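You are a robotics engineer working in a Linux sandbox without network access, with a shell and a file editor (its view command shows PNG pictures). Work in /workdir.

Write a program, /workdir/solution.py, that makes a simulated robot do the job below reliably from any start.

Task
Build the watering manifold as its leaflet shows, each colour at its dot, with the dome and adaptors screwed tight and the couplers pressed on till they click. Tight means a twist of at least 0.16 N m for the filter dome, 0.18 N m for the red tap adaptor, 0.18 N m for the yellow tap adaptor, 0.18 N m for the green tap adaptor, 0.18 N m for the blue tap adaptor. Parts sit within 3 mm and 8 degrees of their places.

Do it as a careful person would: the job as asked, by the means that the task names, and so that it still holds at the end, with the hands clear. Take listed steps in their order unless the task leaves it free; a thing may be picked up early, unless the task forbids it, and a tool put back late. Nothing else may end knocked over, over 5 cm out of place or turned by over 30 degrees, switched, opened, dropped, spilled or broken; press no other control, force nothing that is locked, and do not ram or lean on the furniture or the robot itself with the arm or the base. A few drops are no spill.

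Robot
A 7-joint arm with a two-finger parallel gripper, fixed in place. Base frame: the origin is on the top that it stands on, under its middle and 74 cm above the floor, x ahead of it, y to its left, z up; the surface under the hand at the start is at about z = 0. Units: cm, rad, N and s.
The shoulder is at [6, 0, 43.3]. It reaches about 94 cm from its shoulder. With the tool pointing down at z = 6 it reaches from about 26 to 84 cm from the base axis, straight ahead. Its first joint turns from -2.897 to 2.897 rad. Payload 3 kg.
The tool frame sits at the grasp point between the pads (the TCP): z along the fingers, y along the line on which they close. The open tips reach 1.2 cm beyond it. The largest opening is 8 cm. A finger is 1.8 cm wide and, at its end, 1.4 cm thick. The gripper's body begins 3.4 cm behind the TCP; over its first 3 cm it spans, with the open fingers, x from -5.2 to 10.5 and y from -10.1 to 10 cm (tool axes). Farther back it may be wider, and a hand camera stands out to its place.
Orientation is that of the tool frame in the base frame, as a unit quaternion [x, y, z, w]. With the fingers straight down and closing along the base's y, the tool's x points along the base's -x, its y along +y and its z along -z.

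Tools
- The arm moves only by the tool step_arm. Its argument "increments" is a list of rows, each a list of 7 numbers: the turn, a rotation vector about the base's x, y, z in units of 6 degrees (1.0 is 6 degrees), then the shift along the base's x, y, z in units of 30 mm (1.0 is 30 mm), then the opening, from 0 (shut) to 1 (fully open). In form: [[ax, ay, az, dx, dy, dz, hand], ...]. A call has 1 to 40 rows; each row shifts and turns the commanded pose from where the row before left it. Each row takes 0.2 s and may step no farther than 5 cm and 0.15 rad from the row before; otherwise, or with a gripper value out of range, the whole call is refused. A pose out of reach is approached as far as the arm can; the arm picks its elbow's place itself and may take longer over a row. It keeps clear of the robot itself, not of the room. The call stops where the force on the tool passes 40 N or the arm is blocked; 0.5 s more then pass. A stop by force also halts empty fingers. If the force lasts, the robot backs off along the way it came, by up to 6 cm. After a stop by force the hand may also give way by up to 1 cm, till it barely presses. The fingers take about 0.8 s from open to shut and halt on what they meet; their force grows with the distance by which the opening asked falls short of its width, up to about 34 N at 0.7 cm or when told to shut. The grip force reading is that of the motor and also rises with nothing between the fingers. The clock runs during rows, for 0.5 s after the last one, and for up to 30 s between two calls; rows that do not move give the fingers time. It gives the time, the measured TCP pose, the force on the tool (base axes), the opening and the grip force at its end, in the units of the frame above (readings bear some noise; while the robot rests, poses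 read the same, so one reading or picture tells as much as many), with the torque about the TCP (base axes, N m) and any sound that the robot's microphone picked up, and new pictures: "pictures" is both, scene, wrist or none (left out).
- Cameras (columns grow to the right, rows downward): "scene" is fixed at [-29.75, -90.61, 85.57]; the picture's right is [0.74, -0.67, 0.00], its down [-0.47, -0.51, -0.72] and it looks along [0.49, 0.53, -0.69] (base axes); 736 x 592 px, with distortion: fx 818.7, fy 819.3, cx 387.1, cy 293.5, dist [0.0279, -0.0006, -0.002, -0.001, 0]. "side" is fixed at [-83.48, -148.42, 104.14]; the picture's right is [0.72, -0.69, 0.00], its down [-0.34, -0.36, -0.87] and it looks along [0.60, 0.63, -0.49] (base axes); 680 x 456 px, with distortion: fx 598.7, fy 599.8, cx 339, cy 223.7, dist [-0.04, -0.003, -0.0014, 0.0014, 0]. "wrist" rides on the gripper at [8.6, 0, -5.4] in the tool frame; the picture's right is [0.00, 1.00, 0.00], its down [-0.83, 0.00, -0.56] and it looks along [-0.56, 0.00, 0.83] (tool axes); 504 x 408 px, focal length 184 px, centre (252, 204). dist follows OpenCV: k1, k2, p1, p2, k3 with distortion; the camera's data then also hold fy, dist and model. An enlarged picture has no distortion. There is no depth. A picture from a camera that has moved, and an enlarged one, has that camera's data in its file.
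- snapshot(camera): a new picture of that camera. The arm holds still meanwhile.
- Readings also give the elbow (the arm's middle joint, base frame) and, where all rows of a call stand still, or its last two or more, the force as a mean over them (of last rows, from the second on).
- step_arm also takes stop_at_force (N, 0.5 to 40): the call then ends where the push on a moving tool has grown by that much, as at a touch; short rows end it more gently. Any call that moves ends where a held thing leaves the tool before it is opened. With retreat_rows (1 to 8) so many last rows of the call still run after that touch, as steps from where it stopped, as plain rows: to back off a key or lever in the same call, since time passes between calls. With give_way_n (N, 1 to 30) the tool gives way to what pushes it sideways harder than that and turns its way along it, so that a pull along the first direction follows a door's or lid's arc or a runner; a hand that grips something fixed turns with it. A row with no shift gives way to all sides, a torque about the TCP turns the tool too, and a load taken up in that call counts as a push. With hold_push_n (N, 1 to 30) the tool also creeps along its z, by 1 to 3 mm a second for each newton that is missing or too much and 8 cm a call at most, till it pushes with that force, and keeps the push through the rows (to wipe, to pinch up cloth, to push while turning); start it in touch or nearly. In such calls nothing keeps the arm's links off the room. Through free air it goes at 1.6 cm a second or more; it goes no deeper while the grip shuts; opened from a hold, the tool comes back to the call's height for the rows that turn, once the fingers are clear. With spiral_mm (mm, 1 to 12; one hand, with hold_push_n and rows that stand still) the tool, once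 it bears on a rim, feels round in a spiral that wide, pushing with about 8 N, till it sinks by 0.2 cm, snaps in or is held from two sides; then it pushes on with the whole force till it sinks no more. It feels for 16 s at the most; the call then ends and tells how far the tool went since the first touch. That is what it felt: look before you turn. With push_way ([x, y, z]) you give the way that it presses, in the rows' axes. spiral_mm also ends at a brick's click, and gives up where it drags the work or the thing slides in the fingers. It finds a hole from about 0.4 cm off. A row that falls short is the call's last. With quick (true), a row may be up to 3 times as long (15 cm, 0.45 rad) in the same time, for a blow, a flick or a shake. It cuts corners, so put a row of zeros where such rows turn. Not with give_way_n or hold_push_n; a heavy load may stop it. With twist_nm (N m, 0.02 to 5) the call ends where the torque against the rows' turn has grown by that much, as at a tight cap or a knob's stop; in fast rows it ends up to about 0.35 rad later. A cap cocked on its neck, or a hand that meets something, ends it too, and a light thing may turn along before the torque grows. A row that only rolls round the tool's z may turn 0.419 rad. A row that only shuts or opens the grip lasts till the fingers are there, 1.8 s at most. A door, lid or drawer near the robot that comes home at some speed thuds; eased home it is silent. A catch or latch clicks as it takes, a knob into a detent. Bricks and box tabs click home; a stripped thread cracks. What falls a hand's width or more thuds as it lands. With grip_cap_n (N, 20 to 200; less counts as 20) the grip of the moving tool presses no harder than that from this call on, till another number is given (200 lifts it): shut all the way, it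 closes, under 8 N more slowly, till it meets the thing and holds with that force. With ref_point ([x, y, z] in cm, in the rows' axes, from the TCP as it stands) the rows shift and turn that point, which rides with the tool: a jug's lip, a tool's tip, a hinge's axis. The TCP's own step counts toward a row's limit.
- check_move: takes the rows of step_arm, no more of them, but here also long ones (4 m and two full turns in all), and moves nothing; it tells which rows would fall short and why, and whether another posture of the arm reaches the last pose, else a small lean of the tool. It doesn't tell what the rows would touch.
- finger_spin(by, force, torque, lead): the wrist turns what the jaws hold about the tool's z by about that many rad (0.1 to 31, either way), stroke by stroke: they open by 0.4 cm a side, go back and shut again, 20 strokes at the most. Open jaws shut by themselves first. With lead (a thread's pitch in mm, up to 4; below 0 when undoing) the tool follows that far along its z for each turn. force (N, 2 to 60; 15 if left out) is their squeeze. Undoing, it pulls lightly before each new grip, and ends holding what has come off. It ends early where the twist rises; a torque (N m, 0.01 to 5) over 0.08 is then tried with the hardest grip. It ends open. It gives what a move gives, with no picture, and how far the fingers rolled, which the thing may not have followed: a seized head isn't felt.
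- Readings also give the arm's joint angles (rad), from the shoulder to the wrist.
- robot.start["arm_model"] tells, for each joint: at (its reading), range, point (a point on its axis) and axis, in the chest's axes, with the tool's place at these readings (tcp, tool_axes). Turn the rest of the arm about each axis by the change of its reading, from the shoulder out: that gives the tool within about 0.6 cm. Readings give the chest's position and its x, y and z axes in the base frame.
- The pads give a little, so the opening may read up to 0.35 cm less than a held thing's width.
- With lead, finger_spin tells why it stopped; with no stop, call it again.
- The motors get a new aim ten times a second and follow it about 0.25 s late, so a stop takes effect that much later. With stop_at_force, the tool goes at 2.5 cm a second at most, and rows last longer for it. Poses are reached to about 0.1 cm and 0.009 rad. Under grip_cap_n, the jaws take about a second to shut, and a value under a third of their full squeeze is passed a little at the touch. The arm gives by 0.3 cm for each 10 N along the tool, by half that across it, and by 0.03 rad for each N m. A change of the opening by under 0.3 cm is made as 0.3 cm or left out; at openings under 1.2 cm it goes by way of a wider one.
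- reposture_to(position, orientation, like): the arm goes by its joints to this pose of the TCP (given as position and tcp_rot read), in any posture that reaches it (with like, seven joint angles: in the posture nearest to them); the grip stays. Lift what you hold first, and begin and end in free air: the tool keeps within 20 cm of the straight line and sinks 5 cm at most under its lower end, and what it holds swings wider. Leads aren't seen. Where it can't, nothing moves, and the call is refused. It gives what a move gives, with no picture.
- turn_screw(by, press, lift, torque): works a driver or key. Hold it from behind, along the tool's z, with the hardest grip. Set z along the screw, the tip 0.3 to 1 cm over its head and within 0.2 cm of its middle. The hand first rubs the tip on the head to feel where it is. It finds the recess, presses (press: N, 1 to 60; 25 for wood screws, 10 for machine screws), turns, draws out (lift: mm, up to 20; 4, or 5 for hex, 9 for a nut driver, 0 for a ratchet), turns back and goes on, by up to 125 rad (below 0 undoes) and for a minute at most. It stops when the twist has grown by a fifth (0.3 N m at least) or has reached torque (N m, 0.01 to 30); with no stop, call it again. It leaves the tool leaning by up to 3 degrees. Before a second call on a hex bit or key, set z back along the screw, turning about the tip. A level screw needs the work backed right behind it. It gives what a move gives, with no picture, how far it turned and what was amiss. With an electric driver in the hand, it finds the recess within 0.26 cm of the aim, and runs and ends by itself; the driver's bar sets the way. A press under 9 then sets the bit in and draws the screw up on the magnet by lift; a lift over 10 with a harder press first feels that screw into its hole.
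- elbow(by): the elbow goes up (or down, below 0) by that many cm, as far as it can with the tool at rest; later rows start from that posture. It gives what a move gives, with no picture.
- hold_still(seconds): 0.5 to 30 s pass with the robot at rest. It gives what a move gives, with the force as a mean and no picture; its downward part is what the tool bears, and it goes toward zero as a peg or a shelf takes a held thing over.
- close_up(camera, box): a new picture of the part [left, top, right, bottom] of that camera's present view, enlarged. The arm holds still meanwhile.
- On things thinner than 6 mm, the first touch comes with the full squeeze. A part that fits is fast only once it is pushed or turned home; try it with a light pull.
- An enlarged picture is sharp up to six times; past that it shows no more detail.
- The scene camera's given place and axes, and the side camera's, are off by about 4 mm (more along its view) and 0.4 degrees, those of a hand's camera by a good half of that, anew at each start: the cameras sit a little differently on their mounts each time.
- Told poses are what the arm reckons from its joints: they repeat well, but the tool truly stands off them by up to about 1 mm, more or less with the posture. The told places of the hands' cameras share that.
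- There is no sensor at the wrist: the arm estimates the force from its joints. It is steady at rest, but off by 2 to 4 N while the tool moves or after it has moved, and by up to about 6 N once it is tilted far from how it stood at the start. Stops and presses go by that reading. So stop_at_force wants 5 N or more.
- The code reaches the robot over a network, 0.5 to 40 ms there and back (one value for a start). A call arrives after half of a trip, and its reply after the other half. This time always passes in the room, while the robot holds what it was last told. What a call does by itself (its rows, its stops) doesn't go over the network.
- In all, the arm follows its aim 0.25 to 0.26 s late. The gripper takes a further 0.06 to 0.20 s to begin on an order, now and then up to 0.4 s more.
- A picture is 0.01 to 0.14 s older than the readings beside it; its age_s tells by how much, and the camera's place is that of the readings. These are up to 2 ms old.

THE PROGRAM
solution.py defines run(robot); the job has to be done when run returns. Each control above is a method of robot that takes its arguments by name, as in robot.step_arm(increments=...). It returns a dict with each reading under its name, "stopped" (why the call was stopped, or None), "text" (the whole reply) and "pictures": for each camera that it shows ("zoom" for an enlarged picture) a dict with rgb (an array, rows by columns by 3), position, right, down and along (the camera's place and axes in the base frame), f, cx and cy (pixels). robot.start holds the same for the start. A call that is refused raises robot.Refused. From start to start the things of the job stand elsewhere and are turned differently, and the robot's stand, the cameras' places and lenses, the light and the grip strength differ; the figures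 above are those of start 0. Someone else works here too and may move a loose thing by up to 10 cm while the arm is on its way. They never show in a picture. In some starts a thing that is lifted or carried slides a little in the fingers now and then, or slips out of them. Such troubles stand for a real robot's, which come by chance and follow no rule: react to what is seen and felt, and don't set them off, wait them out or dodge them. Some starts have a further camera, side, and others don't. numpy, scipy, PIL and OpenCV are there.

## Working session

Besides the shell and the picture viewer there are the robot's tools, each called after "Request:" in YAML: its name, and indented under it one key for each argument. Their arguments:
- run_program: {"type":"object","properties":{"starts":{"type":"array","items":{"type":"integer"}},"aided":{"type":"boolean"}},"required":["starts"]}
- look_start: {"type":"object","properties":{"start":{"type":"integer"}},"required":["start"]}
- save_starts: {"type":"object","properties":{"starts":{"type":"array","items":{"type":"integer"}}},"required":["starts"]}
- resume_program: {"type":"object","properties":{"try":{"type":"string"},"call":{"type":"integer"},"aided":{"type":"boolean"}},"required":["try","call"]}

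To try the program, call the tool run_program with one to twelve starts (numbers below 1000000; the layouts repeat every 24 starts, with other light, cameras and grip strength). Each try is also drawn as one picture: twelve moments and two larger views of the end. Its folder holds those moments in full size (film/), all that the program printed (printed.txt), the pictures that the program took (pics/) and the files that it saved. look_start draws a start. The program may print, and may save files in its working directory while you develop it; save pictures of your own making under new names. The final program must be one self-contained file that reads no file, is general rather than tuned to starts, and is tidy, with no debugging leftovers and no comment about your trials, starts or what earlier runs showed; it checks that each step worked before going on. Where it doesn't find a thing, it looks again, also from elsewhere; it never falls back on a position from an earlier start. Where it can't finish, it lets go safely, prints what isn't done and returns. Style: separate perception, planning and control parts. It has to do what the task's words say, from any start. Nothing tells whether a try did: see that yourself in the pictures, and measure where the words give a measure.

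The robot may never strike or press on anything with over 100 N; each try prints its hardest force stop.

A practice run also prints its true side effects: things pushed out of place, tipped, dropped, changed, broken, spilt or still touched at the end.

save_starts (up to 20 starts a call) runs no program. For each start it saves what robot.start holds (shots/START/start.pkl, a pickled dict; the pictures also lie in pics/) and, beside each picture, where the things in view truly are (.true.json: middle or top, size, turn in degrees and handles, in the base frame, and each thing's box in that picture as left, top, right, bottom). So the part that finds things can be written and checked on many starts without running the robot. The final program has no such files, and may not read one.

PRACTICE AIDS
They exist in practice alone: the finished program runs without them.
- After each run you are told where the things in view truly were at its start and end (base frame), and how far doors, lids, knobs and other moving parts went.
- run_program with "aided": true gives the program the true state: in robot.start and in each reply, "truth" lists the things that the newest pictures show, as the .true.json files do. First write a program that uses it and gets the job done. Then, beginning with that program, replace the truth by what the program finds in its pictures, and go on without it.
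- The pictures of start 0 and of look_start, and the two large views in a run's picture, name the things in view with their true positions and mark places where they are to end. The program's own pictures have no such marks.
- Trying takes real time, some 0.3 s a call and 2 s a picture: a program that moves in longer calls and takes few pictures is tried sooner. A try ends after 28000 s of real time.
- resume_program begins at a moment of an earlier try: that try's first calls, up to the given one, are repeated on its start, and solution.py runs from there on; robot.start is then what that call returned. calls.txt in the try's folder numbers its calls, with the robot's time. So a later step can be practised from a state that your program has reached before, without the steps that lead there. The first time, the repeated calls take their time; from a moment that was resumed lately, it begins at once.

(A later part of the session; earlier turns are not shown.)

```bash
cd /workdir/dev; cat src/22_parts.py
```

```text
# ======================================================================================
# Perception: the parts
# ======================================================================================

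@cache
def material(shape):
    """A raster over (height, radius), 50 cells a cm, of what lies well inside a shape."""
    mirrored = np.vstack([shape.profile, shape.profile[::-1] * (-1, 1)])
    raster = np.zeros((int(shape.length * 50) + 51, 400), np.uint8)
    cv2.fillPoly(raster, [np.round(mirrored * 50 + (200, 25)).astype(np.int32)], 1)
    return cv2.erode(raster, np.ones((5, 5), np.uint8))[:, 200:] > 0


class Sketch:
    """What an eye sees of a shape at a pose: points along its edges and spread over its faces."""

    AROUND = 36

    def __init__(self, shape, frame, eye, occluders=()):
        self.shape, self.frame, self.occluders = shape, frame, occluders
        self.eye = carry(inverse(frame), eye)
        self.bearing = np.arctan2(self.eye[1], self.eye[0])
        self.runs = np.diff(shape.profile, axis=0)
        self.normals = unit(self.runs[:, ::-1] * (1, -1))
        self.angles = self.bearing + (np.arange(self.AROUND) + 0.5) * 2 * np.pi / self.AROUND

    @staticmethod
    def turned(spots, angles):
        return np.stack(np.broadcast_arrays(spots[..., 0] * np.cos(angles), spots[..., 0] * np.sin(angles),
                                            spots[..., 1]), axis=-1)

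    def facing(self, points, faces):
        return np.sum(self.turned(self.normals[faces, None], self.angles) * unit(self.eye - points), axis=-1)

    def in_sight(self, points):
        raster = material(self.shape)
        steps = np.linspace(0.04, 1, 26)[:, None] * np.hypot(self.shape.length, 2 * self.shape.radius)
        along = points[:, None] + steps * unit(self.eye - points)[:, None]
        rows = np.clip(along[..., 2] * 50 + 25.5, 0, len(raster) - 1).astype(int)
        columns = np.minimum(np.hypot(along[..., 0], along[..., 1]) * 50 + 0.5, raster.shape[1] - 1).astype(int)
        return ~raster[rows, columns].any(axis=1) & ~hidden(carry(self.frame, self.eye), carry(self.frame, points),
                                                            self.occluders)

    def edges(self):
        """Points, directions and weighted lengths of the visible edges, in the part's frame."""
        corners = np.arange(1, len(self.runs))
        points = self.turned(self.shape.profile[corners, None], self.angles)
        below, above = self.facing(points, corners - 1) > 0, self.facing(points, corners) > 0
        paints = np.array([corner[2] for corner in self.shape.outline])
        bend = 1 - np.sum(self.normals[corners - 1] * self.normals[corners], axis=1)
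        plain = np.where(paints[corners - 1] != paints[corners], 1.0, 0.45 * np.minimum(bend, 1))
        weights = np.where(below ^ above, 1.0, (below & above) * plain[:, None])
        weights = weights * self.shape.profile[corners, :1] * 2 * np.pi / self.AROUND
        directions = np.broadcast_to(self.turned(X[:2], self.angles + np.pi / 2), points.shape)
        pieces = [(points[weights > 0], directions[weights > 0], weights[weights > 0]), *self.flanks()]
        points, directions, weights = map(np.concatenate, zip(*pieces))
        seen = self.in_sight(points)
        slant = np.linalg.norm(np.cross(directions, unit(self.eye - points)), axis=-1)
        return points[seen], directions[seen], (weights * slant)[seen]

    def flanks(self):
        """The lines along which the round faces turn away from the eye."""
        for start, run, normal in zip(self.shape.profile, self.runs, self.normals):
            grazing = (start @ normal - normal[1] * self.eye[2]) / (normal[0] * np.hypot(*self.eye[:2]) + 1e-9)
            if normal[0] > 0.1 and abs(grazing) < 1:
                spots, share = self.along_face(start, run, 0.25)
                for angle in self.bearing + np.arccos(grazing) * np.array([-1, 1]):
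                    yield (self.turned(spots, angle), np.tile(unit(self.turned(run, angle)), (len(spots), 1)),
                           np.full(len(spots), share))

    @staticmethod
    def along_face(start, run, spacing):
        count = int(np.linalg.norm(run) / spacing) + 1
        return start + (np.arange(count)[:, None] + 0.5) / count * run, np.linalg.norm(run) / count

    def faces(self):
        """Points, paints and apparent areas on the visible faces, in the part's frame."""
        strips = [self.along_face(start, run, 0.6) for start, run in zip(self.shape.profile, self.runs)]
        bands = [(face, spot, share) for face, (spots, share) in enumerate(strips) for spot in spots]
        faces, spots, shares = map(np.array, zip(*bands))
        points = self.turned(spots[:, None], self.angles)
        areas = self.facing(points, faces) * (spots[:, 0] * shares)[:, None] * 2 * np.pi / self.AROUND
        paints = np.repeat([PAINTS.index(self.shape.outline[face][2]) for face in faces], self.AROUND)
        upward = (self.turned(self.normals[faces, None], self.angles) @ self.frame[2, :3]).ravel()
        points, areas = points.reshape(-1, 3), areas.ravel()
        white = np.flatnonzero(paints == PAINTS.index('white'))
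        paints[white[self.in_shade(points[white]) | (upward[white] < 0.6)]] = PAINTS.index('grey')
        seen = np.flatnonzero(areas > 0)
        seen = seen[self.in_sight(points[seen])]
        return points[seen], paints[seen], areas[seen]

    def in_shade(self, points):
        points = carry(self.frame, points)
        return hidden(points + 6 * Z, points, self.occluders if len(points) else ())


PAINTS = ('own', 'orange', 'black', 'white', 'light', 'pale', 'grey', 'dim')


def paint_evidence(tints, colour):
    """For each paint, how much each pixel speaks for it rather than for the bench: -1 to 1."""
    vivid = ramp(tints.saturation, 0.2, 0.35)
    bright = ramp(tints.whiteness, 0, 1) * (1 - vivid)
    bluish = ramp(tints.saturation, 0.015, 0.04) * tints.near_hue(-150, 40)
    own = tints.vivid(colour) if colour else 0 * vivid
    return np.array([2 * own - 1,
                     1.5 * tints.vivid('orange') - 0.5,
                     1.5 * ramp(tints.light, 0.7, 0.45) * (1 - vivid) - 0.5,
                     1.3 * bright - 0.3 - 0.7 * vivid,
                     0.5 * bright - vivid,
                     ramp(tints.whiteness, 0, 0.7) * (1 - vivid) * (1 + 0.5 * bluish) - 0.5,
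                     -vivid,
                     0 * vivid], np.float32)


class Fitter:
    """Finds the pose of a part in a small piece of a view."""

    BINS = 8
    EDGE_WORTH = 0.6

    def __init__(self, view, target, radius, scale, grey=None, occluders=()):
        self.patch = view.patch(target, radius, scale)
        self.scale, self.occluders = scale, list(occluders)
        self.grey = self.bench_grey() if grey is None else grey
        self.tints = Tints(self.patch.rgb, self.grey)
        smooth = cv2.GaussianBlur(np.log(self.patch.rgb / self.grey + 0.25), (0, 0), 1.0)
        self.slopes = [np.nan_to_num(cv2.Sobel(smooth, -1, dx, 1 - dx, scale=1 / 8)) for dx in (1, 0)]

    def bench_grey(self):
        bare = ~hidden(self.patch.eye, self.patch.on_level(self.patch.pixels[::4, ::4], 0.05), self.occluders)
        return usual_grey(self.patch.rgb[::4, ::4][bare] if bare.mean() > 0.15 else self.patch.rgb)

    def contrast(self, slopes, normals):
        """How plain an edge with these normals is, from 0 to 1."""
        across = np.linalg.norm(slopes[0] * normals[..., :1] + slopes[1] * normals[..., 1:], axis=-1)
        along = np.linalg.norm(slopes[1] * normals[..., :1] - slopes[0] * normals[..., 1:], axis=-1)
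        return np.maximum(across - 0.7 * along, 0)

    @cached_property
    def edge_evidence(self):
        angles = np.arange(self.BINS) * np.pi / self.BINS
        contrast = np.array([self.contrast(self.slopes, np.array([np.cos(a), np.sin(a)], np.float32)) for a in angles])
        return np.array([cv2.dilate(layer / (layer + 0.04), np.ones((2, 2))) for layer in contrast]) - 0.3

    def edge_pixels(self, sketch):
        points, directions, weights = sketch.edges()
        pixels = self.patch.project(carry(sketch.frame, points))
        ahead = unit(self.patch.project(carry(sketch.frame, points + 0.01 * directions)) - pixels)
        return points, pixels, ahead[:, ::-1] * (1, -1), weights

    def agreement(self, shape, frame, evidence, shifts=np.zeros((1, 2), int)):
        """The evidence for a pose under each shift in pixels, and the most that there could be."""
        def gather(layers, which, pixels, weights):
            places = np.clip(np.nan_to_num(pixels).astype(int) + shifts[:, None], 0, self.patch.size[0] - 1)
            return layers[which, places[..., 1], places[..., 0]] @ weights

        sketch = Sketch(shape, frame, self.patch.eye, self.occluders)
        points, paints, areas = sketch.faces()
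        _, pixels, normals, weights = self.edge_pixels(sketch)
        bins = np.round(np.arctan2(normals[:, 1], normals[:, 0]) * self.BINS / np.pi).astype(int) % self.BINS
        total = (gather(evidence, paints, self.patch.project(carry(frame, points)), areas)
                 + self.EDGE_WORTH * gather(self.edge_evidence, bins, pixels, weights))
        most = areas @ np.array([1, 1, 1, 1, 0.5, 1, 0, 0])[paints] + self.EDGE_WORTH * 0.6 * weights.sum()
        return total, most + 0.2

    def refine(self, shape, frame, freedoms, reaches=(0.3, 0.2, 0.12, 0.08)):
        """Draw a pose onto the picture's edges. A freedom is a shift and a turn about the part's middle."""
        freedoms = np.array(freedoms, float)
        for reach in reaches:
            points, pixels, normals, weights = self.edge_pixels(Sketch(shape, frame, self.patch.eye, self.occluders))
            if len(points) < 12:
                break
            gaps, plainness = self.nearest_edges(pixels, normals, reach)
            middle, points = carry(frame, shape.middle), carry(frame, points)
            moved = points + 0.01 * (freedoms[:, None, :3] + np.cross(freedoms[:, None, 3:], points - middle))
            rates = np.sum((self.patch.project(moved) - pixels) * normals, axis=-1).T / (0.01 * self.scale)
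            change = np.zeros(len(freedoms))
            for spread in (reach, reach / 2, reach / 3):
                trust = weights * plainness / (1 + ((gaps - rates @ change) / spread) ** 2) ** 2
                change = np.linalg.solve(rates.T * trust @ rates + 0.004 * np.eye(len(change)), rates.T * trust @ gaps)
            shift, turn = np.split(change @ freedoms, 2)
            frame = pose(Rotation.from_rotvec(turn).as_matrix(), middle + shift) @ shifted(frame, -middle)
        return frame

    def nearest_edges(self, pixels, normals, reach):
        """How far along each normal the likeliest edge lies, in cm, and how plain it is."""
        offsets = np.linspace(-reach, reach, 2 * int(reach * self.scale) + 5)
        places = pixels[:, None] + offsets[:, None] * self.scale * normals[:, None]
        contrast = np.nan_to_num(self.contrast([lookup(slope, places) for slope in self.slopes], normals[:, None]))
        before, middle, after = contrast[:, :-2], contrast[:, 1:-1], contrast[:, 2:]
        worth = (middle >= np.maximum(before, after)) * middle / (middle + 0.04) * np.exp(-(offsets[1:-1] / reach) ** 2)
        best = np.arange(len(pixels)), worth.argmax(axis=1)
        between = (after[best] - before[best]) / (2 * (2 * middle[best] - before[best] - after[best]) + 1e-9)
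        return offsets[1:-1][best[1]] + np.clip(between, -0.5, 0.5) * (offsets[1] - offsets[0]), worth[best]

    def on_edges(self, shape, frame, reach):
        """How well the edges of a shape at a pose lie on those of the picture, from 0 to 1."""
        _, pixels, normals, weights = self.edge_pixels(Sketch(shape, frame, self.patch.eye, self.occluders))
        return weights @ self.nearest_edges(pixels, normals, reach)[1] / (weights.sum() + 1) if len(weights) else 0.0

    def candidates(self, shape, colour, frames, reach, keep):
        """The best of these poses, each with the best shift across the view: (evidence, pose, shift in px)."""
        steps = np.arange(-int(reach * self.scale), int(reach * self.scale) + 1, max(int(0.14 * self.scale), 1))
        shifts = np.array(list(product(steps, steps)))
        evidence, found = paint_evidence(self.tints, colour), []
        for frame in frames:
            total, _ = self.agreement(shape, frame, evidence, shifts)
            found.append((total.max(), frame, shifts[total.argmax()]))
        return sorted(found, key=lambda candidate: -candidate[0])[:keep]

    def moved(self, shape, frame, pixel):
        """A pose shifted on its level till the part's middle is seen at a pixel."""
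        middle = carry(frame, shape.middle)
        return shifted(frame, self.patch.on_level(pixel, middle[2]) - middle)

    def judge(self, shape, colour, frame):
        total, most = self.agreement(shape, frame, paint_evidence(self.tints, colour))
        return total[0], Part(shape, colour, frame, total[0] / (most + 0.1 * shape.length * shape.radius))


# Freedoms of a fit, each a shift and a turn.
ON_BENCH = np.array([(1, 0, 0, 0, 0, 0), (0, 1, 0, 0, 0, 0), (0, 0, 0, 0, 0, 0.5)])
HEADINGS = np.radians(np.arange(0, 360, 15))


def in_the_way(eye, target, radius, solids):
    """Those of the solids that may hide something within a radius of the target."""
    line = np.linspace(eye, target, 30)
    return [solid for solid in solids if (solid.distance(line) < np.linspace(1, radius + 1, 30)).any()]


def identify(view, target, stances, colour, solids, likely_axis=Z):
    """The part that best explains what is near the line of sight to a target.

    It is in one of the stances, each a shape, the tilt of its axis in degrees and the level that it rests on."""
    def worth(candidate):
        evidence, part = candidate
        return evidence + 0.12 * abs(evidence) * (angle_between(part.axis, likely_axis) < 0.4)

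    occluders = in_the_way(view.eye, target, 6.0, solids)
    rough = Fitter(view, target, 7.0, 14, occluders=occluders)
    found = []
    for shape, group in groupby(stances, key=lambda stance: stance[0]):
        frames = [rough.moved(shape, shape.resting(target, np.radians(tilt), heading, level), rough.patch.centre)
                  for _, tilt, level in group for heading in (HEADINGS if tilt % 180 else [0])]
        for _, frame, shift in rough.candidates(shape, colour, frames, 1.2 + 0.3 * shape.length, 6):
            frame = rough.moved(shape, frame, rough.patch.centre + shift)
            found.append(rough.judge(shape, colour, rough.refine(shape, frame, ON_BENCH, (0.35, 0.2))))
    fine = Fitter(view, target, 7.0, 28, rough.grey, occluders)
    return max((fine.judge(part.shape, colour, fine.refine(part.shape, part.pose, ON_BENCH, (0.2, 0.12, 0.08)))
                for _, part in sorted(found, key=worth)[-4:]), key=worth)[1]


def by_outline(view, known, solids):
    """A known part, if its edges are seen where it lay; they show even where shade swallows its colour."""
    shape, occluders = known.shape, in_the_way(view.eye, known.middle, 4, solids)
    fitter = Fitter(view, known.middle, shape.length / 2 + 2.5, 28, occluders=occluders)
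    frame = fitter.refine(shape, known.pose, ON_BENCH, (0.2, 0.12, 0.08))
    return replace(known, pose=frame) if fitter.on_edges(shape, frame, 0.08) > 0.46 else None


def right_way_up(view, part, solids):
    """A standing insert, seen from near by; turned over if its flange is plainly at the other end's height."""
    fitter = Fitter(view, part.middle, 2.2, 60, occluders=in_the_way(view.eye, part.middle, 3, solids))
    frames = part.pose, part.turned_over().pose
    fits = [fitter.refine(part.shape, frame, np.diag([1, 1, 0.3, 0, 0, 0])[:3], (0.15, 0.1, 0.07, 0.05))
            for frame in frames]
    kept, over = (fitter.on_edges(part.shape, frame, 0.05) for frame in fits)
    return part.turned_over() if over > kept + 0.04 else part


def fit_in_hand(view, tool, held, opening, grey):
    """A held part, given and returned in the tool's frame; changed only if it has plainly slid or turned."""
    def best_fit(pitches, slides, freedoms):
        starts = [tool @ pose(spin(Y, pitch), slide * Z) @ held.pose for pitch, slide in product(pitches, slides)]
        starts.sort(key=lambda start: -fitter.on_edges(shape, start, 0.15))
        frames = [fitter.refine(shape, start, freedoms, (0.15, 0.1, 0.08)) for start in starts[:3]]
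        return max((replace(held, pose=inverse(tool) @ frame, match=fitter.on_edges(shape, frame, 0.08))
                    for frame in frames), key=lambda part: part.match)

    shape, middle = held.shape, carry(tool, held.middle)
    fitter = Fitter(view, middle, shape.length / 2 + 3, 36, grey, hand_solids(tool, opening))
    _, closing, along = tool[:3, :3].T
    sliding, slides = np.r_[along, 0, 0, 0], np.linspace(-0.6, 1.6, 12)
    turning = 0.3 * np.r_[np.cross(carry(tool, PAD_CENTRE * Z) - middle, closing), closing]
    unmoved, slid = best_fit([0], [0], [sliding]), best_fit([0], slides, [sliding])
    turned = best_fit(np.linspace(-1.2, 1.2, 13), slides, [sliding, turning])
    angle = angle_between(turned.axis, held.axis)
    if angle > 0.14 and turned.match > (max(0.5, slid.match + 0.12) if angle < 0.45 else slid.match + 0.2):
        return turned
    if abs(slid.middle[2] - held.middle[2]) > 0.3 and slid.match > max(0.4, unmoved.match + 0.08):
        return slid
    return replace(held, match=unmoved.match)


def fit_on_seat(view, part, solids, grey):
    """A part that should sit on its seat, at the height at which it is seen."""
    shape = part.shape
    fitter = Fitter(view, part.middle, shape.length / 2 + 3, 36, grey, in_the_way(view.eye, part.middle, 4, solids))
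    starts = [shifted(part.pose, height * Z) for height in np.arange(-0.3, 2.4, 0.15)]
    freedoms = np.diag([0.1, 0.1, 1, 0, 0, 0])[:3]
    return max((fitter.judge(shape, part.colour, fitter.refine(shape, start, freedoms, (0.15, 0.1, 0.08)))
                for _, start, _ in fitter.candidates(shape, part.colour, starts, 0, 3)),
               key=lambda candidate: candidate[0])[1]
```

```bash
cd /workdir/dev; cat src/50_driver.py src/51_hand.py
```

```text
# ======================================================================================
# Control
# ======================================================================================

ROW_TIME = 0.2
ROW_SHIFT = 3.0
ROW_TURN = np.radians(6)
STILL = np.zeros(6)


def line_rows(start, goal, speed):
    """Rows that lead straight from one pose to another."""
    shift, turn = goal[:3, 3] - start[:3, 3], turn_between(start, goal)
    count = min(int(max(np.linalg.norm(shift) / (speed * ROW_TIME), np.linalg.norm(turn) / 0.1)) + 1, 40)
    return [np.r_[turn / ROW_TURN, shift / ROW_SHIFT] / count] * count


def roll_rows(tool, angle):
    """Rows that only roll the tool round its own z."""
    count = int(abs(angle) / 0.27) + 1
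    return [np.r_[tool[:3, 2] * angle / ROW_TURN, 0, 0, 0] / count] * count


class Driver:
    """Moves the arm and the fingers, and keeps the newest readings."""

    def __init__(self, robot):
        self.robot = robot
        self.sounds = ''
        self.note(robot.start)
        self.opening = self.width

    def note(self, reply, aim=None):
        """Take in a reply; `aim` is the commanded pose, from which the next rows count."""
        self.reply = reply
        self.sounds += str(reply.get('heard') or '')
        self.tool = pose(Rotation.from_quat(reply['tcp_rot']).as_matrix(), reply['position'])
        self.joints = np.array(reply['joint angles'], float)
        self.force = np.array(reply.get('mean force', reply['force']), float)
        self.twist = float(reply['wrist_torque'][2])
        self.width = float(reply['width'])
        self.aim = aim if aim is not None and not reply['stopped'] else self.tool
        return reply['stopped']

    def step(self, rows, aim, openings=None, **options):
        """Run rows, at the present opening or at one for each; returns why they were stopped, or None."""
        openings = openings or [self.opening] * len(rows)
        self.opening = openings[-1]
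        increments = np.column_stack([rows, np.clip(np.array(openings) / FULL_OPENING, 0, 1)])
        try:
            return self.note(self.robot.step_arm(increments=increments.tolist(), **options), aim)
        except self.robot.Refused as refusal:
            raise Trouble(f'a move was refused: {refusal}') from None

    def rest(self, rows=1):
        self.step([STILL] * rows, self.aim)

    def set_opening(self, opening, **options):
        self.step([STILL], self.aim, [opening], **options)

    def move(self, goal, speed=10.0, **options):
        shift = goal[:3, 3] - self.aim[:3, 3]
        stopped = self.step(line_rows(self.aim, goal, speed), goal, **options)
        if stopped and "on the row's line" in self.reply['text']:
            self.aim = shifted(goal, unit(shift) * ((self.tool[:3, 3] - goal[:3, 3]) @ unit(shift)))
        return stopped

    def roll(self, angle, **options):
        return self.step(roll_rows(self.aim, angle), self.aim @ pose(spin(Z, angle)), **options)

    def follow(self, way, longest_turn=1.6, longest_shift=np.inf):
        """Go through postures, in legs short enough to stay close to the checked way."""
        for start, goal in zip([self.joints] + way, way):
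            shift = Kinematics.length(tool_pose(np.linspace(start, goal, 12))[:, :2, 3])
            legs = int(max(np.abs(goal - start).max() / longest_turn, shift / longest_shift)) + 1
            postures_along = np.linspace(start, goal, legs + 1)
            for leg in zip(postures_along, postures_along[1:]):
                stopped = self.go_by_joints(*leg)
                if stopped:
                    raise Trouble(f'the arm was stopped on its way: {stopped}')

    def go_by_joints(self, start, goal):
        """Where the arm will not take the goal's posture, the tool goes the same way in postures of its choice."""
        tool = tool_pose(goal)
        try:
            return self.note(self.robot.reposture_to(
                position=tool[:3, 3].tolist(), like=goal.tolist(),
                orientation=Rotation.from_matrix(tool[:3, :3]).as_quat().tolist()), tool)
        except self.robot.Refused:
            tools = tool_pose(np.linspace(start, goal, int(np.abs(goal - start).max() / 0.25) + 2)[1:])
            return next(filter(None, map(self.move, tools)), None)


class Hand(Driver):
    """What the robot does by feel."""

    TOUCH = 6.0         # N
    GIVE = 0.03         # cm a newton along the tool; half of that across it
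    PITCH = 0.2         # of the threads
    STROKES_HOME = 12   # that it takes to run a part down its thread

    def __init__(self, robot):
        super().__init__(robot)
        self.held = None    # the part in the fingers, in the tool's frame
        self.taken_at = 0.0  # the width at which it was taken

    def take(self, part):
        self.held, self.taken_at = part, self.width

    def has_slid(self):
        return abs(self.width - self.taken_at) > 0.3

    def travel(self, planner, joints):
        """Go to a posture; with a part in short legs, so that it is not flung if it slips."""
        load = self.held and carry(self.held.pose, self.held.shape.hull)
        longest_turn, longest_shift = (0.5, 4.0) if self.held else (1.6, np.inf)
        try:
            self.follow(planner.way(self.joints, joints, round(self.width, 1), load), longest_turn, longest_shift)
            self.rest()
        finally:
            self.check_hold()

    def go(self, goal, speed=10.0):
        """A straight move on which nothing should be met."""
        stopped = self.move(goal, speed)
        self.check_hold()
        if stopped:
            raise Trouble(f'the hand was stopped: {stopped}')

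    def rise(self, height):
        self.go(shifted(self.aim, max(height - self.aim[2, 3], 0) * Z))

    def check_hold(self):
        if self.held and (self.width < 0.4 or 'left the tool' in str(self.reply['stopped'])):
            self.held = None
            raise Trouble('the part slipped out of the fingers')

    def touch(self, goal, expected=0.0):
        """Move gently till something is met, within `expected` of the goal if all is well. Returns the way left."""
        left = np.inf
        while self.move(goal, 2.5, stop_at_force=self.TOUCH):
            self.check_hold()
            before, left = left, np.linalg.norm(goal[:3, 3] - self.tool[:3, 3])
            if left < expected or before - left < 0.25:
                return left
        self.check_hold()
        return 0.0

    def shut_on(self, shape):
        self.set_opening(0.0, grip_cap_n=shape.squeeze)
        self.await_grip(shape)

    def await_grip(self, shape):
        for _ in range(2):
            if self.width > 2 * shape.radius + 0.1:
                self.rest(3)

    def let_go(self, opening):
        self.held = None
        self.set_opening(opening)

    def regrip(self, tool, shape):
        """Open, move and roll to a pose nearby, and take hold of the part there."""
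        self.held = None
        angle = turn_between(self.aim, tool) @ tool[:3, 2]
        rows = [STILL] + line_rows(self.aim, tool @ pose(spin(Z, -angle)), 4.0) + roll_rows(tool, angle) + [STILL] * 2
        self.step(rows, tool, [release_for(shape)] * (len(rows) - 1) + [0.0], grip_cap_n=shape.squeeze)
        self.await_grip(shape)
        if np.abs(inverse(tool) @ self.tool - pose()).max() > 0.4 or not shape.fits_grip(self.width):
            raise Trouble('the fingers do not find the part on its seat')

    def feel_for_bore(self, reach_mm):
        self.step([STILL] * 3, None, hold_push_n=8.0, spiral_mm=reach_mm)
        self.check_hold()

    def press(self, until):
        """Push down in steps, yielding sideways, till `until` holds or the push is as hard as the arm allows."""
        self.rest(2)
        idle, push, start = self.force, 0.0, self.aim
        while not until(push) and push < 33 and (np.abs(self.aim - start)[:3, 3] < (0.6, 0.6, 3)).all():
            sideways = (self.force - idle) * (1, 1, 0) * self.GIVE / 3
            if self.move(shifted(self.aim, sideways - min(0.2, (36 - push) * self.GIVE) * Z)):
                break
            push = self.force[2] - idle[2]
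        self.move(self.tool)

    def shove(self):
        """A push that ends at the arm's own force limit."""
        self.move(shifted(self.aim, -2.5 * Z), 0.6)
        self.move(self.tool)

    def resists_pull(self):
        self.rest(2)
        start, idle = self.aim, self.force
        self.move(shifted(start, 14 * self.GIVE * Z))
        self.rest(2)
        pull = idle[2] - self.force[2]
        self.move(start)
        return pull > 7

    def screw(self, home, seat):
        """Run a part down its thread and on till the fingers slip on it; whether the twist then shows it tight.

        `home` is the tool's pose at the start of a stroke once the part is home."""
        self.let_go(release_for(seat.shape))
        if np.linalg.norm((self.tool - self.aim)[:3, 3]) > 0.15:
            self.aim = self.tool
        idle, twists = [], []
        for count in range(self.STROKES_HOME + 10):
            left = max(self.STROKES_HOME - count - 1, 0) * STROKE * self.PITCH / (2 * np.pi)
            self.regrip(shifted(home, left * Z), seat.shape)
            if count < self.STROKES_HOME:
                self.roll(STROKE, twist_nm=0.5)
                idle.append(self.twist)
                continue
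            for _ in range(6):
                self.roll(STROKE / 6)
                twists.append(self.twist - np.median(idle))
                if len(twists) >= 9 and np.mean(twists[-9:]) > seat.twist and max(twists[-9:]) > 1.5 * seat.twist:
                    return True
        return False
```

```bash
cd /workdir/dev; cat src/55_scout.py src/58_job.py
```

```text
# ======================================================================================
# The job
# ======================================================================================

SURE = 0.38         # the least match at which a fit is believed
SURVEY = ((-28, -8), (-28, -30), (0, -30), (28, -30), (28, -8))


def first_sight(robot, eyes, hand, kinematics):
    """A rough world, from the start's pictures or else from a look all round."""
    views = [View.of(picture) for picture in robot.start['pictures'].values()]
    for roll in (None, *np.linspace(kinematics.low[6] + 0.3, kinematics.high[6] - 0.3, 5)):
        if roll is not None:
            hand.follow([np.r_[hand.joints[:6], roll]])
            hand.rest()
            views = eyes.fixed() + [eyes.wide()]
        manifold = find_manifold(views)
        if manifold is not None:
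            return World(manifold, find_bench(views, manifold))
    raise Trouble('the manifold is nowhere to be seen')


class Scout:
    """Takes the camera round and keeps the world up to date."""

    def __init__(self, eyes, hand, planner):
        self.eyes, self.hand, self.planner, self.world = eyes, hand, planner, planner.world
        self.wides, self.grey, self.surveyed = [], None, False

    def go_look(self, target, distance, **options):
        """Bring the camera over a place; whether that could be done."""
        joints = self.planner.look(target, distance, self.hand.joints, **options)
        if joints is not None:
            with suppress(NoWay):
                self.hand.travel(self.planner, joints)
                return True
        return False

    def learn_manifold(self):
        """Read the dots from several sides: that gives the seats and the error in the camera's told pose."""
        world = self.world
        for distance in (22, 27, 32, 24, 29):
            wides, closes = zip(*self.views_of_dots(distance))
            votes, sightings = np.zeros((len(DOTS), len(COLOURS))), []
            for view in closes:
                found = find_dots(view, world.manifold, 0.8)
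                for number, colour, _ in found:
                    votes[number, COLOURS.index(colour)] += 1
                rims = carry(world.manifold, DOTS[:, None] + ring(DOT_RADIUS + 0.1, 0.05, 12))
                covered = hidden(view.eye, rims, world.pipework()[1:]).any(axis=1)
                sightings.append([(number, pixel) for number, _, pixel in found if not covered[number]])
            colours = [COLOURS[best] for best in votes.argmax(axis=1)]
            if sum(map(len, sightings)) < 8 or len(set(colours)) < len(DOTS) or not votes.any(axis=1).all():
                continue
            manifold, error, misfit = fit_camera_error(world.manifold, closes, sightings)
            if misfit < 0.1:
                world.manifold, world.seats, self.eyes.error = manifold, seats_in_order(colours), error
                self.wides = [replace(view, camera=view.camera @ error) for view in wides]
                beside = carry(manifold, [(x, y, 0) for x in range(-20, 21) for y in (-9, -7.5, 7.5, 9)])
                self.grey = usual_grey(np.array([view.colours(beside) for view in self.wides]))
                return
        raise Trouble('the dots on the manifold cannot be read')

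    def learn_bench(self):
        """Look at both ends of the leaflet, which tell where the bench and its walls are."""
        world, views = self.world, self.wides + self.eyes.fixed()
        world.bench = find_bench(views, world.manifold)
        for x in (-LEAFLET_WIDTH / 2, LEAFLET_WIDTH / 2):
            if self.go_look(carry(world.bench, (x, -5, 0)), 36, side=yaw_of(world.bench) - np.pi / 2):
                views.append(self.eyes.wide())
        world.bench = find_bench(views, world.manifold)

    def views_of_dots(self, distance):
        """A wide and an enlarged view of the dots from each side, keeping track of the manifold."""
        world, views = self.world, []
        for side in (-1.57, -2.9, -0.25, 1.57):
            middle = carry(world.manifold, DOTS.mean(axis=0))
            if not self.go_look(middle, distance, side=yaw_of(world.manifold) + side, outline=ring(1, 0.3, 4)):
                continue
            wide = self.eyes.wide()
            seen = find_manifold([wide])
            if seen is not None:
                frames = [world.manifold] + [seen @ flat_pose(count * OUTLET_SPACING, 0, 0) for count in (0, -1, 1)]
                world.manifold = max(frames, key=lambda frame: len(find_dots(wide, frame, 0.5)))
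            views.append((wide, self.eyes.close(self.hand.tool, carry(world.manifold, DOTS.mean(axis=0)), 12.5)))
        if not views:
            raise Trouble('the manifold is out of reach')
        return views

    def check_manifold(self, shape):
        """Fit the manifold to the dots under the hand; returns how far it has moved, infinity if that is unsure."""
        def way_to(frame):
            return np.linalg.norm(carry(frame, DOTS) - carry(before, DOTS), axis=1).max()

        world, view = self.world, self.eyes.wide()
        before, colours = world.manifold, [seat.colour for seat in world.seats[-len(DOTS):]]
        for attempt in range(2):
            numbers = self.planner.dots_in_view(self.hand.tool, shape)
            sightings = [(number, pixel) for number, colour, pixel in find_dots(view, world.manifold, 0.5)
                         if number in numbers and colour == colours[number]]
            if len(sightings) >= 2:
                manifold, misfit = fit_manifold(world.manifold, view, sightings)
                if misfit < 0.1:
                    world.manifold = manifold
                    return way_to(manifold)
            seen = find_manifold([view] + (self.eyes.fixed() if attempt else []), colours)
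            world.manifold = before if seen is None else seen
        if way_to(world.manifold) < 2.5:
            world.manifold = before
        return np.inf

    def examine(self, place, shapes, colour, known=None):
        """Look closely at a place, and note the part that is there, if any."""
        world, hand = self.world, self.hand
        others = [part for part in world.loose if np.linalg.norm((part.middle - place)[:2]) > 2.2]
        props = replace(world, loose=others).solids() + BODY
        solids, view = props + hand_solids(hand.tool, hand.width), self.eyes.close(hand.tool, place, 6.5)
        stances = [(shape, tilt, world.level_at(place)) for shape in shapes for tilt in shape.rests]
        part = identify(view, place, stances, colour, solids, known.axis if known else Z)
        missed = [shape for shape in shapes if self.surveyed and world.lacks(shape, colour)]
        if 0.1 < part.match < 0.5 and missed and min(prop.distance(place) for prop in props) < 4:
            stances = list(product(missed, range(0, 181, 15), {0.0, world.level_at(place, reach=3.0)}))
            leaning = identify(view, place, stances, colour, solids, known.axis if known else Z)
            part = leaning if leaning.match > part.match + 0.12 else part
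        if part.match < (SURE / 2 if known and part.lies_like(known) else SURE):
            part = known and by_outline(view, known, solids)
        if not part or not part.beyond_doubt and clearance(carry(part.pose, [part.shape.hull]), props) < -2.0:
            return None
        if part.shape is INSERT and np.sin(part.tilt) < UPRIGHT and np.linalg.norm(view.eye - part.middle) < 20:
            part = right_way_up(view, part, solids)
        world.note(part)
        return part

    def recheck(self, part):
        """A known part as it is seen now, unless it is hidden from here; it is forgotten if it is gone."""
        eye, solids = self.eyes.expected(self.hand.tool).eye, self.world.solids(without=part)
        if hidden(eye, carry(part.pose, part.shape.hull), solids).mean() > 0.6:
            return part
        self.world.forget(part)
        return self.examine(part.middle, (part.shape,), part.colour, known=part)

    def take_stock(self, near=None):
        """Note the parts in view that are not known yet, and look again at the known ones near a place."""
        world = self.world
        overview = Overview(self.eyes.wide(), world)
        block, whole = overview.block() or (None, False)
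        if block and (whole or not world.block):
            world.block = block
        for part in list(world.loose) if near is not None else ():
            in_view = overview.view.shows(carry(part.pose, part.shape.hull), 5).all()
            if part in world.loose and in_view and np.linalg.norm((part.middle - near)[:2]) < 13:
                self.recheck(part)
        for spot in overview.spots():
            shapes = [shape for shape in spot.shapes if any(
                seat.shape is shape and seat.colour == spot.colour and not seat.filled for seat in world.seats)]
            if shapes and not any(part.beyond_doubt and overview.explains(part, spot) for part in world.loose):
                self.examine(spot.place, shapes, spot.colour)

    def survey(self):
        for x, y in SURVEY:
            if self.go_look(carry(self.world.bench, (x, y, 0)), 36):
                self.take_stock()
        self.surveyed = True
        self.search(self.world.all_known, carry(self.world.bench, (0, -20, 0)))

    def look_round(self, place, side=None):
        if self.go_look(np.array([*place[:2], 1.5]), 30, side=side):
            self.take_stock(near=place)

    def search(self, found, near):
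        """Look over the bench, outwards from a place, till `found` holds."""
        world = self.world
        places = level_grid(world.bench, (-42, -48), (43, 9), 14, 0.0).reshape(-1, 3)
        places = places[np.min([solid.distance(places + 8 * Z) for solid in STAND + [world.leaflet()]], axis=0) > 2]
        places = np.vstack([places, carry(world.manifold, list(product((-12, 0, 12), (-5, 5), [0])))])
        looks = [(near, 2.1 * count + self.planner.whim) for count in range(3)]
        looks += [(place, None) for place in sorted(places, key=lambda place: np.linalg.norm(place - near))]
        for place, side in looks:
            if found():
                return
            self.look_round(place, side)

    def in_hand(self):
        """The held part, in the tool's frame, as it is seen to sit between the pads."""
        hand, held = self.hand, self.hand.held
        view = self.eyes.close(hand.tool, carry(hand.tool, held.middle), held.shape.length / 2 + 1.8)
        return fit_in_hand(view, hand.tool, held, hand.width, self.grey)

    def height_over_seat(self, seat):
        """How far above its home the part on a seat is seen to be; 0 if it cannot be made out."""
        hand, part = self.hand, self.world.on_seat(seat)
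        view = self.eyes.close(hand.tool, part.middle, part.shape.length / 2 + 2.5)
        seen = fit_on_seat(view, part, self.world.solids(without=seat) + hand_solids(hand.tool, hand.width), self.grey)
        return (seen.middle[2] - part.middle[2]) * (seen.match > SURE)


class Builder:
    """Fills the seats step by step, and starts a part afresh whenever something goes wrong."""

    TROUBLES = 8        # that a seat may give before it is given up
    MOVES = 6           # of a part before it is on its seat

    def __init__(self, hand, planner, scout):
        self.hand, self.planner, self.scout, self.world = hand, planner, scout, planner.world
        self.last_seen = self.world.manifold[:3, 3]

    def prepare(self):
        """Learn where everything is; by other ways if the arm is stopped or something cannot be made out."""
        for step in (self.scout.learn_manifold, self.scout.learn_bench, self.scout.survey):
            for troubles in range(3):
                self.planner.whim = 2.0 * troubles
                try:
                    step()
                    break
                except Trouble:
                    if troubles == 2:
                        raise
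                    self.hand.rise(self.hand.tool[2, 3] + LIFT)

    def build(self):
        for _, step in groupby(self.world.seats, key=lambda seat: seat.shape):
            waiting = [(seat, 0) for seat in step if not seat.done]
            while waiting:
                seat, troubles = waiting.pop(0)
                self.planner.whim = 0.7 * troubles
                try:
                    self.fill(seat)
                except Trouble as trouble:
                    if troubles >= self.TROUBLES:
                        raise Trouble(f'{seat}: {trouble}') from None
                    self.recover()
                    others_first = troubles % 3 + trouble.weight >= 3
                    waiting.insert(len(waiting) * others_first, (seat, troubles + trouble.weight))

    def fill(self, seat):
        hand = self.hand
        if not seat.filled:
            self.fetch(seat)
        visit = self.approach(seat)
        home, hover = self.world.on_seat(seat).pose[:3, 3], visit.hover[2, 3]
        grip = pose(visit.tool[:3, :3], home + seat.shape.hold * Z)
        hand.sounds = ''
        if seat.filled:
            self.reach_for(seat, grip, hover)
        else:
            hand.held = self.scout.in_hand()
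            if hand.has_slid() or angle_between(hand.held.axis, -Z) > 0.3:
                raise Trouble('the part has shifted in the fingers')
            self.lower(seat, standing_at(home, hand.held, grip), hover)
            grip = grip @ pose(position=(inverse(grip) @ hand.tool)[1, 3] * Y)
        fast = self.fasten(seat, grip)
        hand.let_go(release_for(seat.shape))
        hand.rise(hover + 1)
        if not fast or self.scout.height_over_seat(seat) > 0.7:
            raise Trouble('the part is not home')
        seat.done = True

    def fetch(self, seat):
        """Get a part for this seat into the fingers, upright and held from above."""
        for _ in range(self.MOVES):
            move = self.next_move(seat)
            if self.pick(move):
                if not move.place:
                    return
                self.set_down(move.place, move.opening)
        raise Trouble('the part cannot be stood up')

    def next_move(self, seat):
        """The next move of a part for this seat, or else of a neighbour that is in its way."""
        wary = self.planner.whim > 2
        self.scout.search(lambda: any(part.beyond_doubt or not wary for part in self.world.parts_for(seat)),
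                          self.last_seen)
        parts = self.world.parts_for(seat)
        if not parts:
            raise Lost('the part is nowhere to be seen')
        goal = self.world.on_seat(seat).middle
        parts.sort(key=lambda part: (not part.beyond_doubt, np.linalg.norm(part.middle - goal)))
        moves = (self.planner.move_for(part, self.hand.joints) for part in parts)
        place = parts[0].middle
        neighbours = sorted(self.world.loose, key=lambda part: np.linalg.norm(part.middle - place))[1:4]
        clearing = (self.planner.move_aside(part, self.hand.joints, away_from=place) for part in neighbours
                    if np.linalg.norm(part.middle - place) < 16)
        move = next(filter(None, chain(moves, clearing)), None)
        self.last_seen = move.part.middle if move else place
        if move is None:
            raise Trouble('the part cannot be grasped')
        return move

    def pick(self, move):
        """Take up a part; False if it turns out not to lie as planned."""
        hand, planned = self.hand, move.part
        hand.let_go(move.opening)
        hand.travel(self.planner, move.pick.joints)
        part = self.scout.recheck(planned)
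        if not (part and part.lies_like(planned)):
            return False
        turn = np.arcsin(np.cross(planned.axis, part.axis)[2] / max(np.sin(part.tilt) ** 2, 0.5))
        tool = pose(spin(Z, turn), part.middle) @ shifted(move.pick.tool, -planned.middle)
        lift = move.pick.lift
        hand.go(shifted(tool, 0.85 * lift))
        if hand.touch(tool, expected=0.3) > 0.3:
            hand.go(shifted(tool, lift))
            raise Trouble('the hand met something on its way down')
        hand.shut_on(part.shape)
        on_its_head = not move.place and part.shape is INSERT and INSERT_FOOT < hand.width < INSERT_FOOT + 0.25
        if on_its_head:
            part.pose = part.turned_over().pose
        if on_its_head or hand.width < 0.4 or not (move.place or part.shape.fits_grip(hand.width)):
            hand.let_go(move.opening)
            hand.go(shifted(tool, lift))
            raise Trouble('the fingers did not get the right hold of the part')
        self.world.loose = [other for other in self.world.loose if not (other is part or other.is_twin_of(part))]
        held = inverse(hand.tool) @ part.pose
        hand.take(replace(part, pose=shifted(held, -carry(held, part.shape.middle)[1] * Y)))
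        hand.go(shifted(tool, self.planner.low_hover(move.pick, move.opening).lift if move.place else lift), speed=6.0)
        return True

    def set_down(self, visit, opening):
        hand = self.hand
        hand.travel(self.planner, self.planner.low_hover(visit, opening).joints)
        if hand.touch(shifted(visit.tool, -0.8 * Z), expected=1.3) > 2.3 and not hand.has_slid():
            hand.go(visit.hover)
            raise Trouble('the part met something on its way down')
        hand.check_hold()
        part = replace(hand.held, pose=hand.tool @ hand.held.pose)
        heading = np.arctan2(part.axis[1], part.axis[0])
        self.world.loose.append(replace(part, pose=part.shape.resting(part.middle, part.nearest_rest, heading)))
        hand.let_go(opening)
        hand.go(shifted(hand.aim, visit.lift))

    def approach(self, seat):
        """Go over a seat, and follow the manifold if it has been moved."""
        for _ in range(4):
            visit = self.planner.seat_visit(seat, self.hand.joints)
            self.hand.travel(self.planner, visit.joints)
            if self.scout.check_manifold(seat.shape) < 1.0:
                return visit
        raise Trouble('the dots cannot be made out')

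    def reach_for(self, seat, grip, hover):
        """Take hold again of a part that is on its seat."""
        hand = self.hand
        hand.let_go(open_for(seat.shape))
        tool = shifted(grip, max(self.scout.height_over_seat(seat), 0) * Z)
        hand.go(shifted(tool, (hover - tool[2, 3]) * Z))
        if hand.touch(tool, expected=0.3) > 0.3:
            raise Trouble('the hand met something on its way down')
        hand.shut_on(seat.shape)
        if not seat.shape.fits_grip(hand.width):
            seat.filled = False
            raise Trouble('the part is not on its seat')

    def lower(self, seat, tool, hover):
        """Bring the held part into its bore or onto its thread; `tool` is the pose in which it would be home."""
        hand = self.hand

        def height():
            return seat.home + hand.tool[2, 3] - tool[2, 3]

        hand.go(shifted(tool, (hover - tool[2, 3]) * Z))
        hand.go(shifted(tool, (seat.mouth + 1.0 - seat.home) * Z))
        hand.touch(shifted(tool, -0.5 * Z), expected=seat.entered - seat.home + 0.5)
        for reach in (4.0, 6.0):
            if seat.entered < height() < seat.mouth + 0.5:
                hand.feel_for_bore(reach)
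        if height() > seat.entered or np.linalg.norm((hand.tool - tool)[:2, 3]) > 0.8:
            hand.rise(hover)
            raise Trouble('the part does not go in')
        seat.filled, hand.held = True, None

    def fasten(self, seat, grip):
        """Screw or press home the part on a seat; whether that was felt to work."""
        hand = self.hand
        if seat.fastening == 'screw':
            return hand.screw(grip, seat)
        if seat.fastening == 'press':
            on_flange = grip[2, 3] - 0.12
            hand.press(until=lambda push: push > 12)
            hand.set_opening(seat.shape.girth + 0.45)
            hand.press(until=lambda push: push > 30)
            if hand.tool[2, 3] > on_flange:
                hand.shove()
            return hand.tool[2, 3] < on_flange + 0.1
        if seat.fastening == 'click':
            hand.press(until=lambda push: 'snap' in hand.sounds)
            if 'snap' not in hand.sounds:
                hand.shove()
            return 'snap' in hand.sounds or hand.resists_pull()
        return True

    def put_away(self):
        """Set down whatever the hand holds, at a free place."""
        hand = self.hand
        if hand.held:
            part = replace(hand.held, pose=hand.tool @ hand.held.pose)
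            grasps = Grasps(hand.tool[None], np.zeros(1), open_for(part.shape), part.nearest_rest)
            place = self.planner.place_for(part, grasps, Visit(hand.tool, hand.tool, hand.joints, 0.0))
            if place:
                self.set_down(place, grasps.opening)

    def recover(self):
        """Get the hand free and clear, and see how things lie where it was."""
        hand = self.hand
        if hand.held is None and hand.opening == 0:
            self.last_seen = hand.tool[:3, 3]
        with suppress(Trouble):
            self.free_hand()
            self.scout.look_round(self.last_seen)

    def free_hand(self):
        hand = self.hand
        for _ in range(4):
            try:
                self.put_away()
            except Trouble:
                self.last_seen = hand.tool[:3, 3]
            self.planner.whim += 1.0 * bool(hand.held)
        if hand.held:
            self.last_seen = hand.tool[:3, 3]
            hand.touch(shifted(hand.aim, -hand.aim[2, 3] * Z))
        hand.let_go(hand.opening or min(hand.width + 1.0, FULL_OPENING))
        hand.rise(min(hand.tool[2, 3] + LIFT, self.world.tallest() + 3))


def run(robot):
    hand, builder = Hand(robot), None
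    eyes, kinematics = Eyes(robot, hand.tool), Kinematics(robot.start['arm_model'])
    try:
        hand.rise(36)
        planner = Planner(kinematics, eyes, first_sight(robot, eyes, hand, kinematics))
        builder = Builder(hand, planner, Scout(eyes, hand, planner))
        builder.prepare()
        builder.build()
        print('The manifold is built.')
    except Trouble as trouble:
        left = [str(seat) for seat in builder.world.seats if not seat.done] if builder else []
        print(f'Stopped, because {trouble}. Not done: {", ".join(left) or "everything"}.')
        if builder:
            with suppress(Trouble):
                builder.free_hand()
    with suppress(Trouble):
        hand.rise(26)
```

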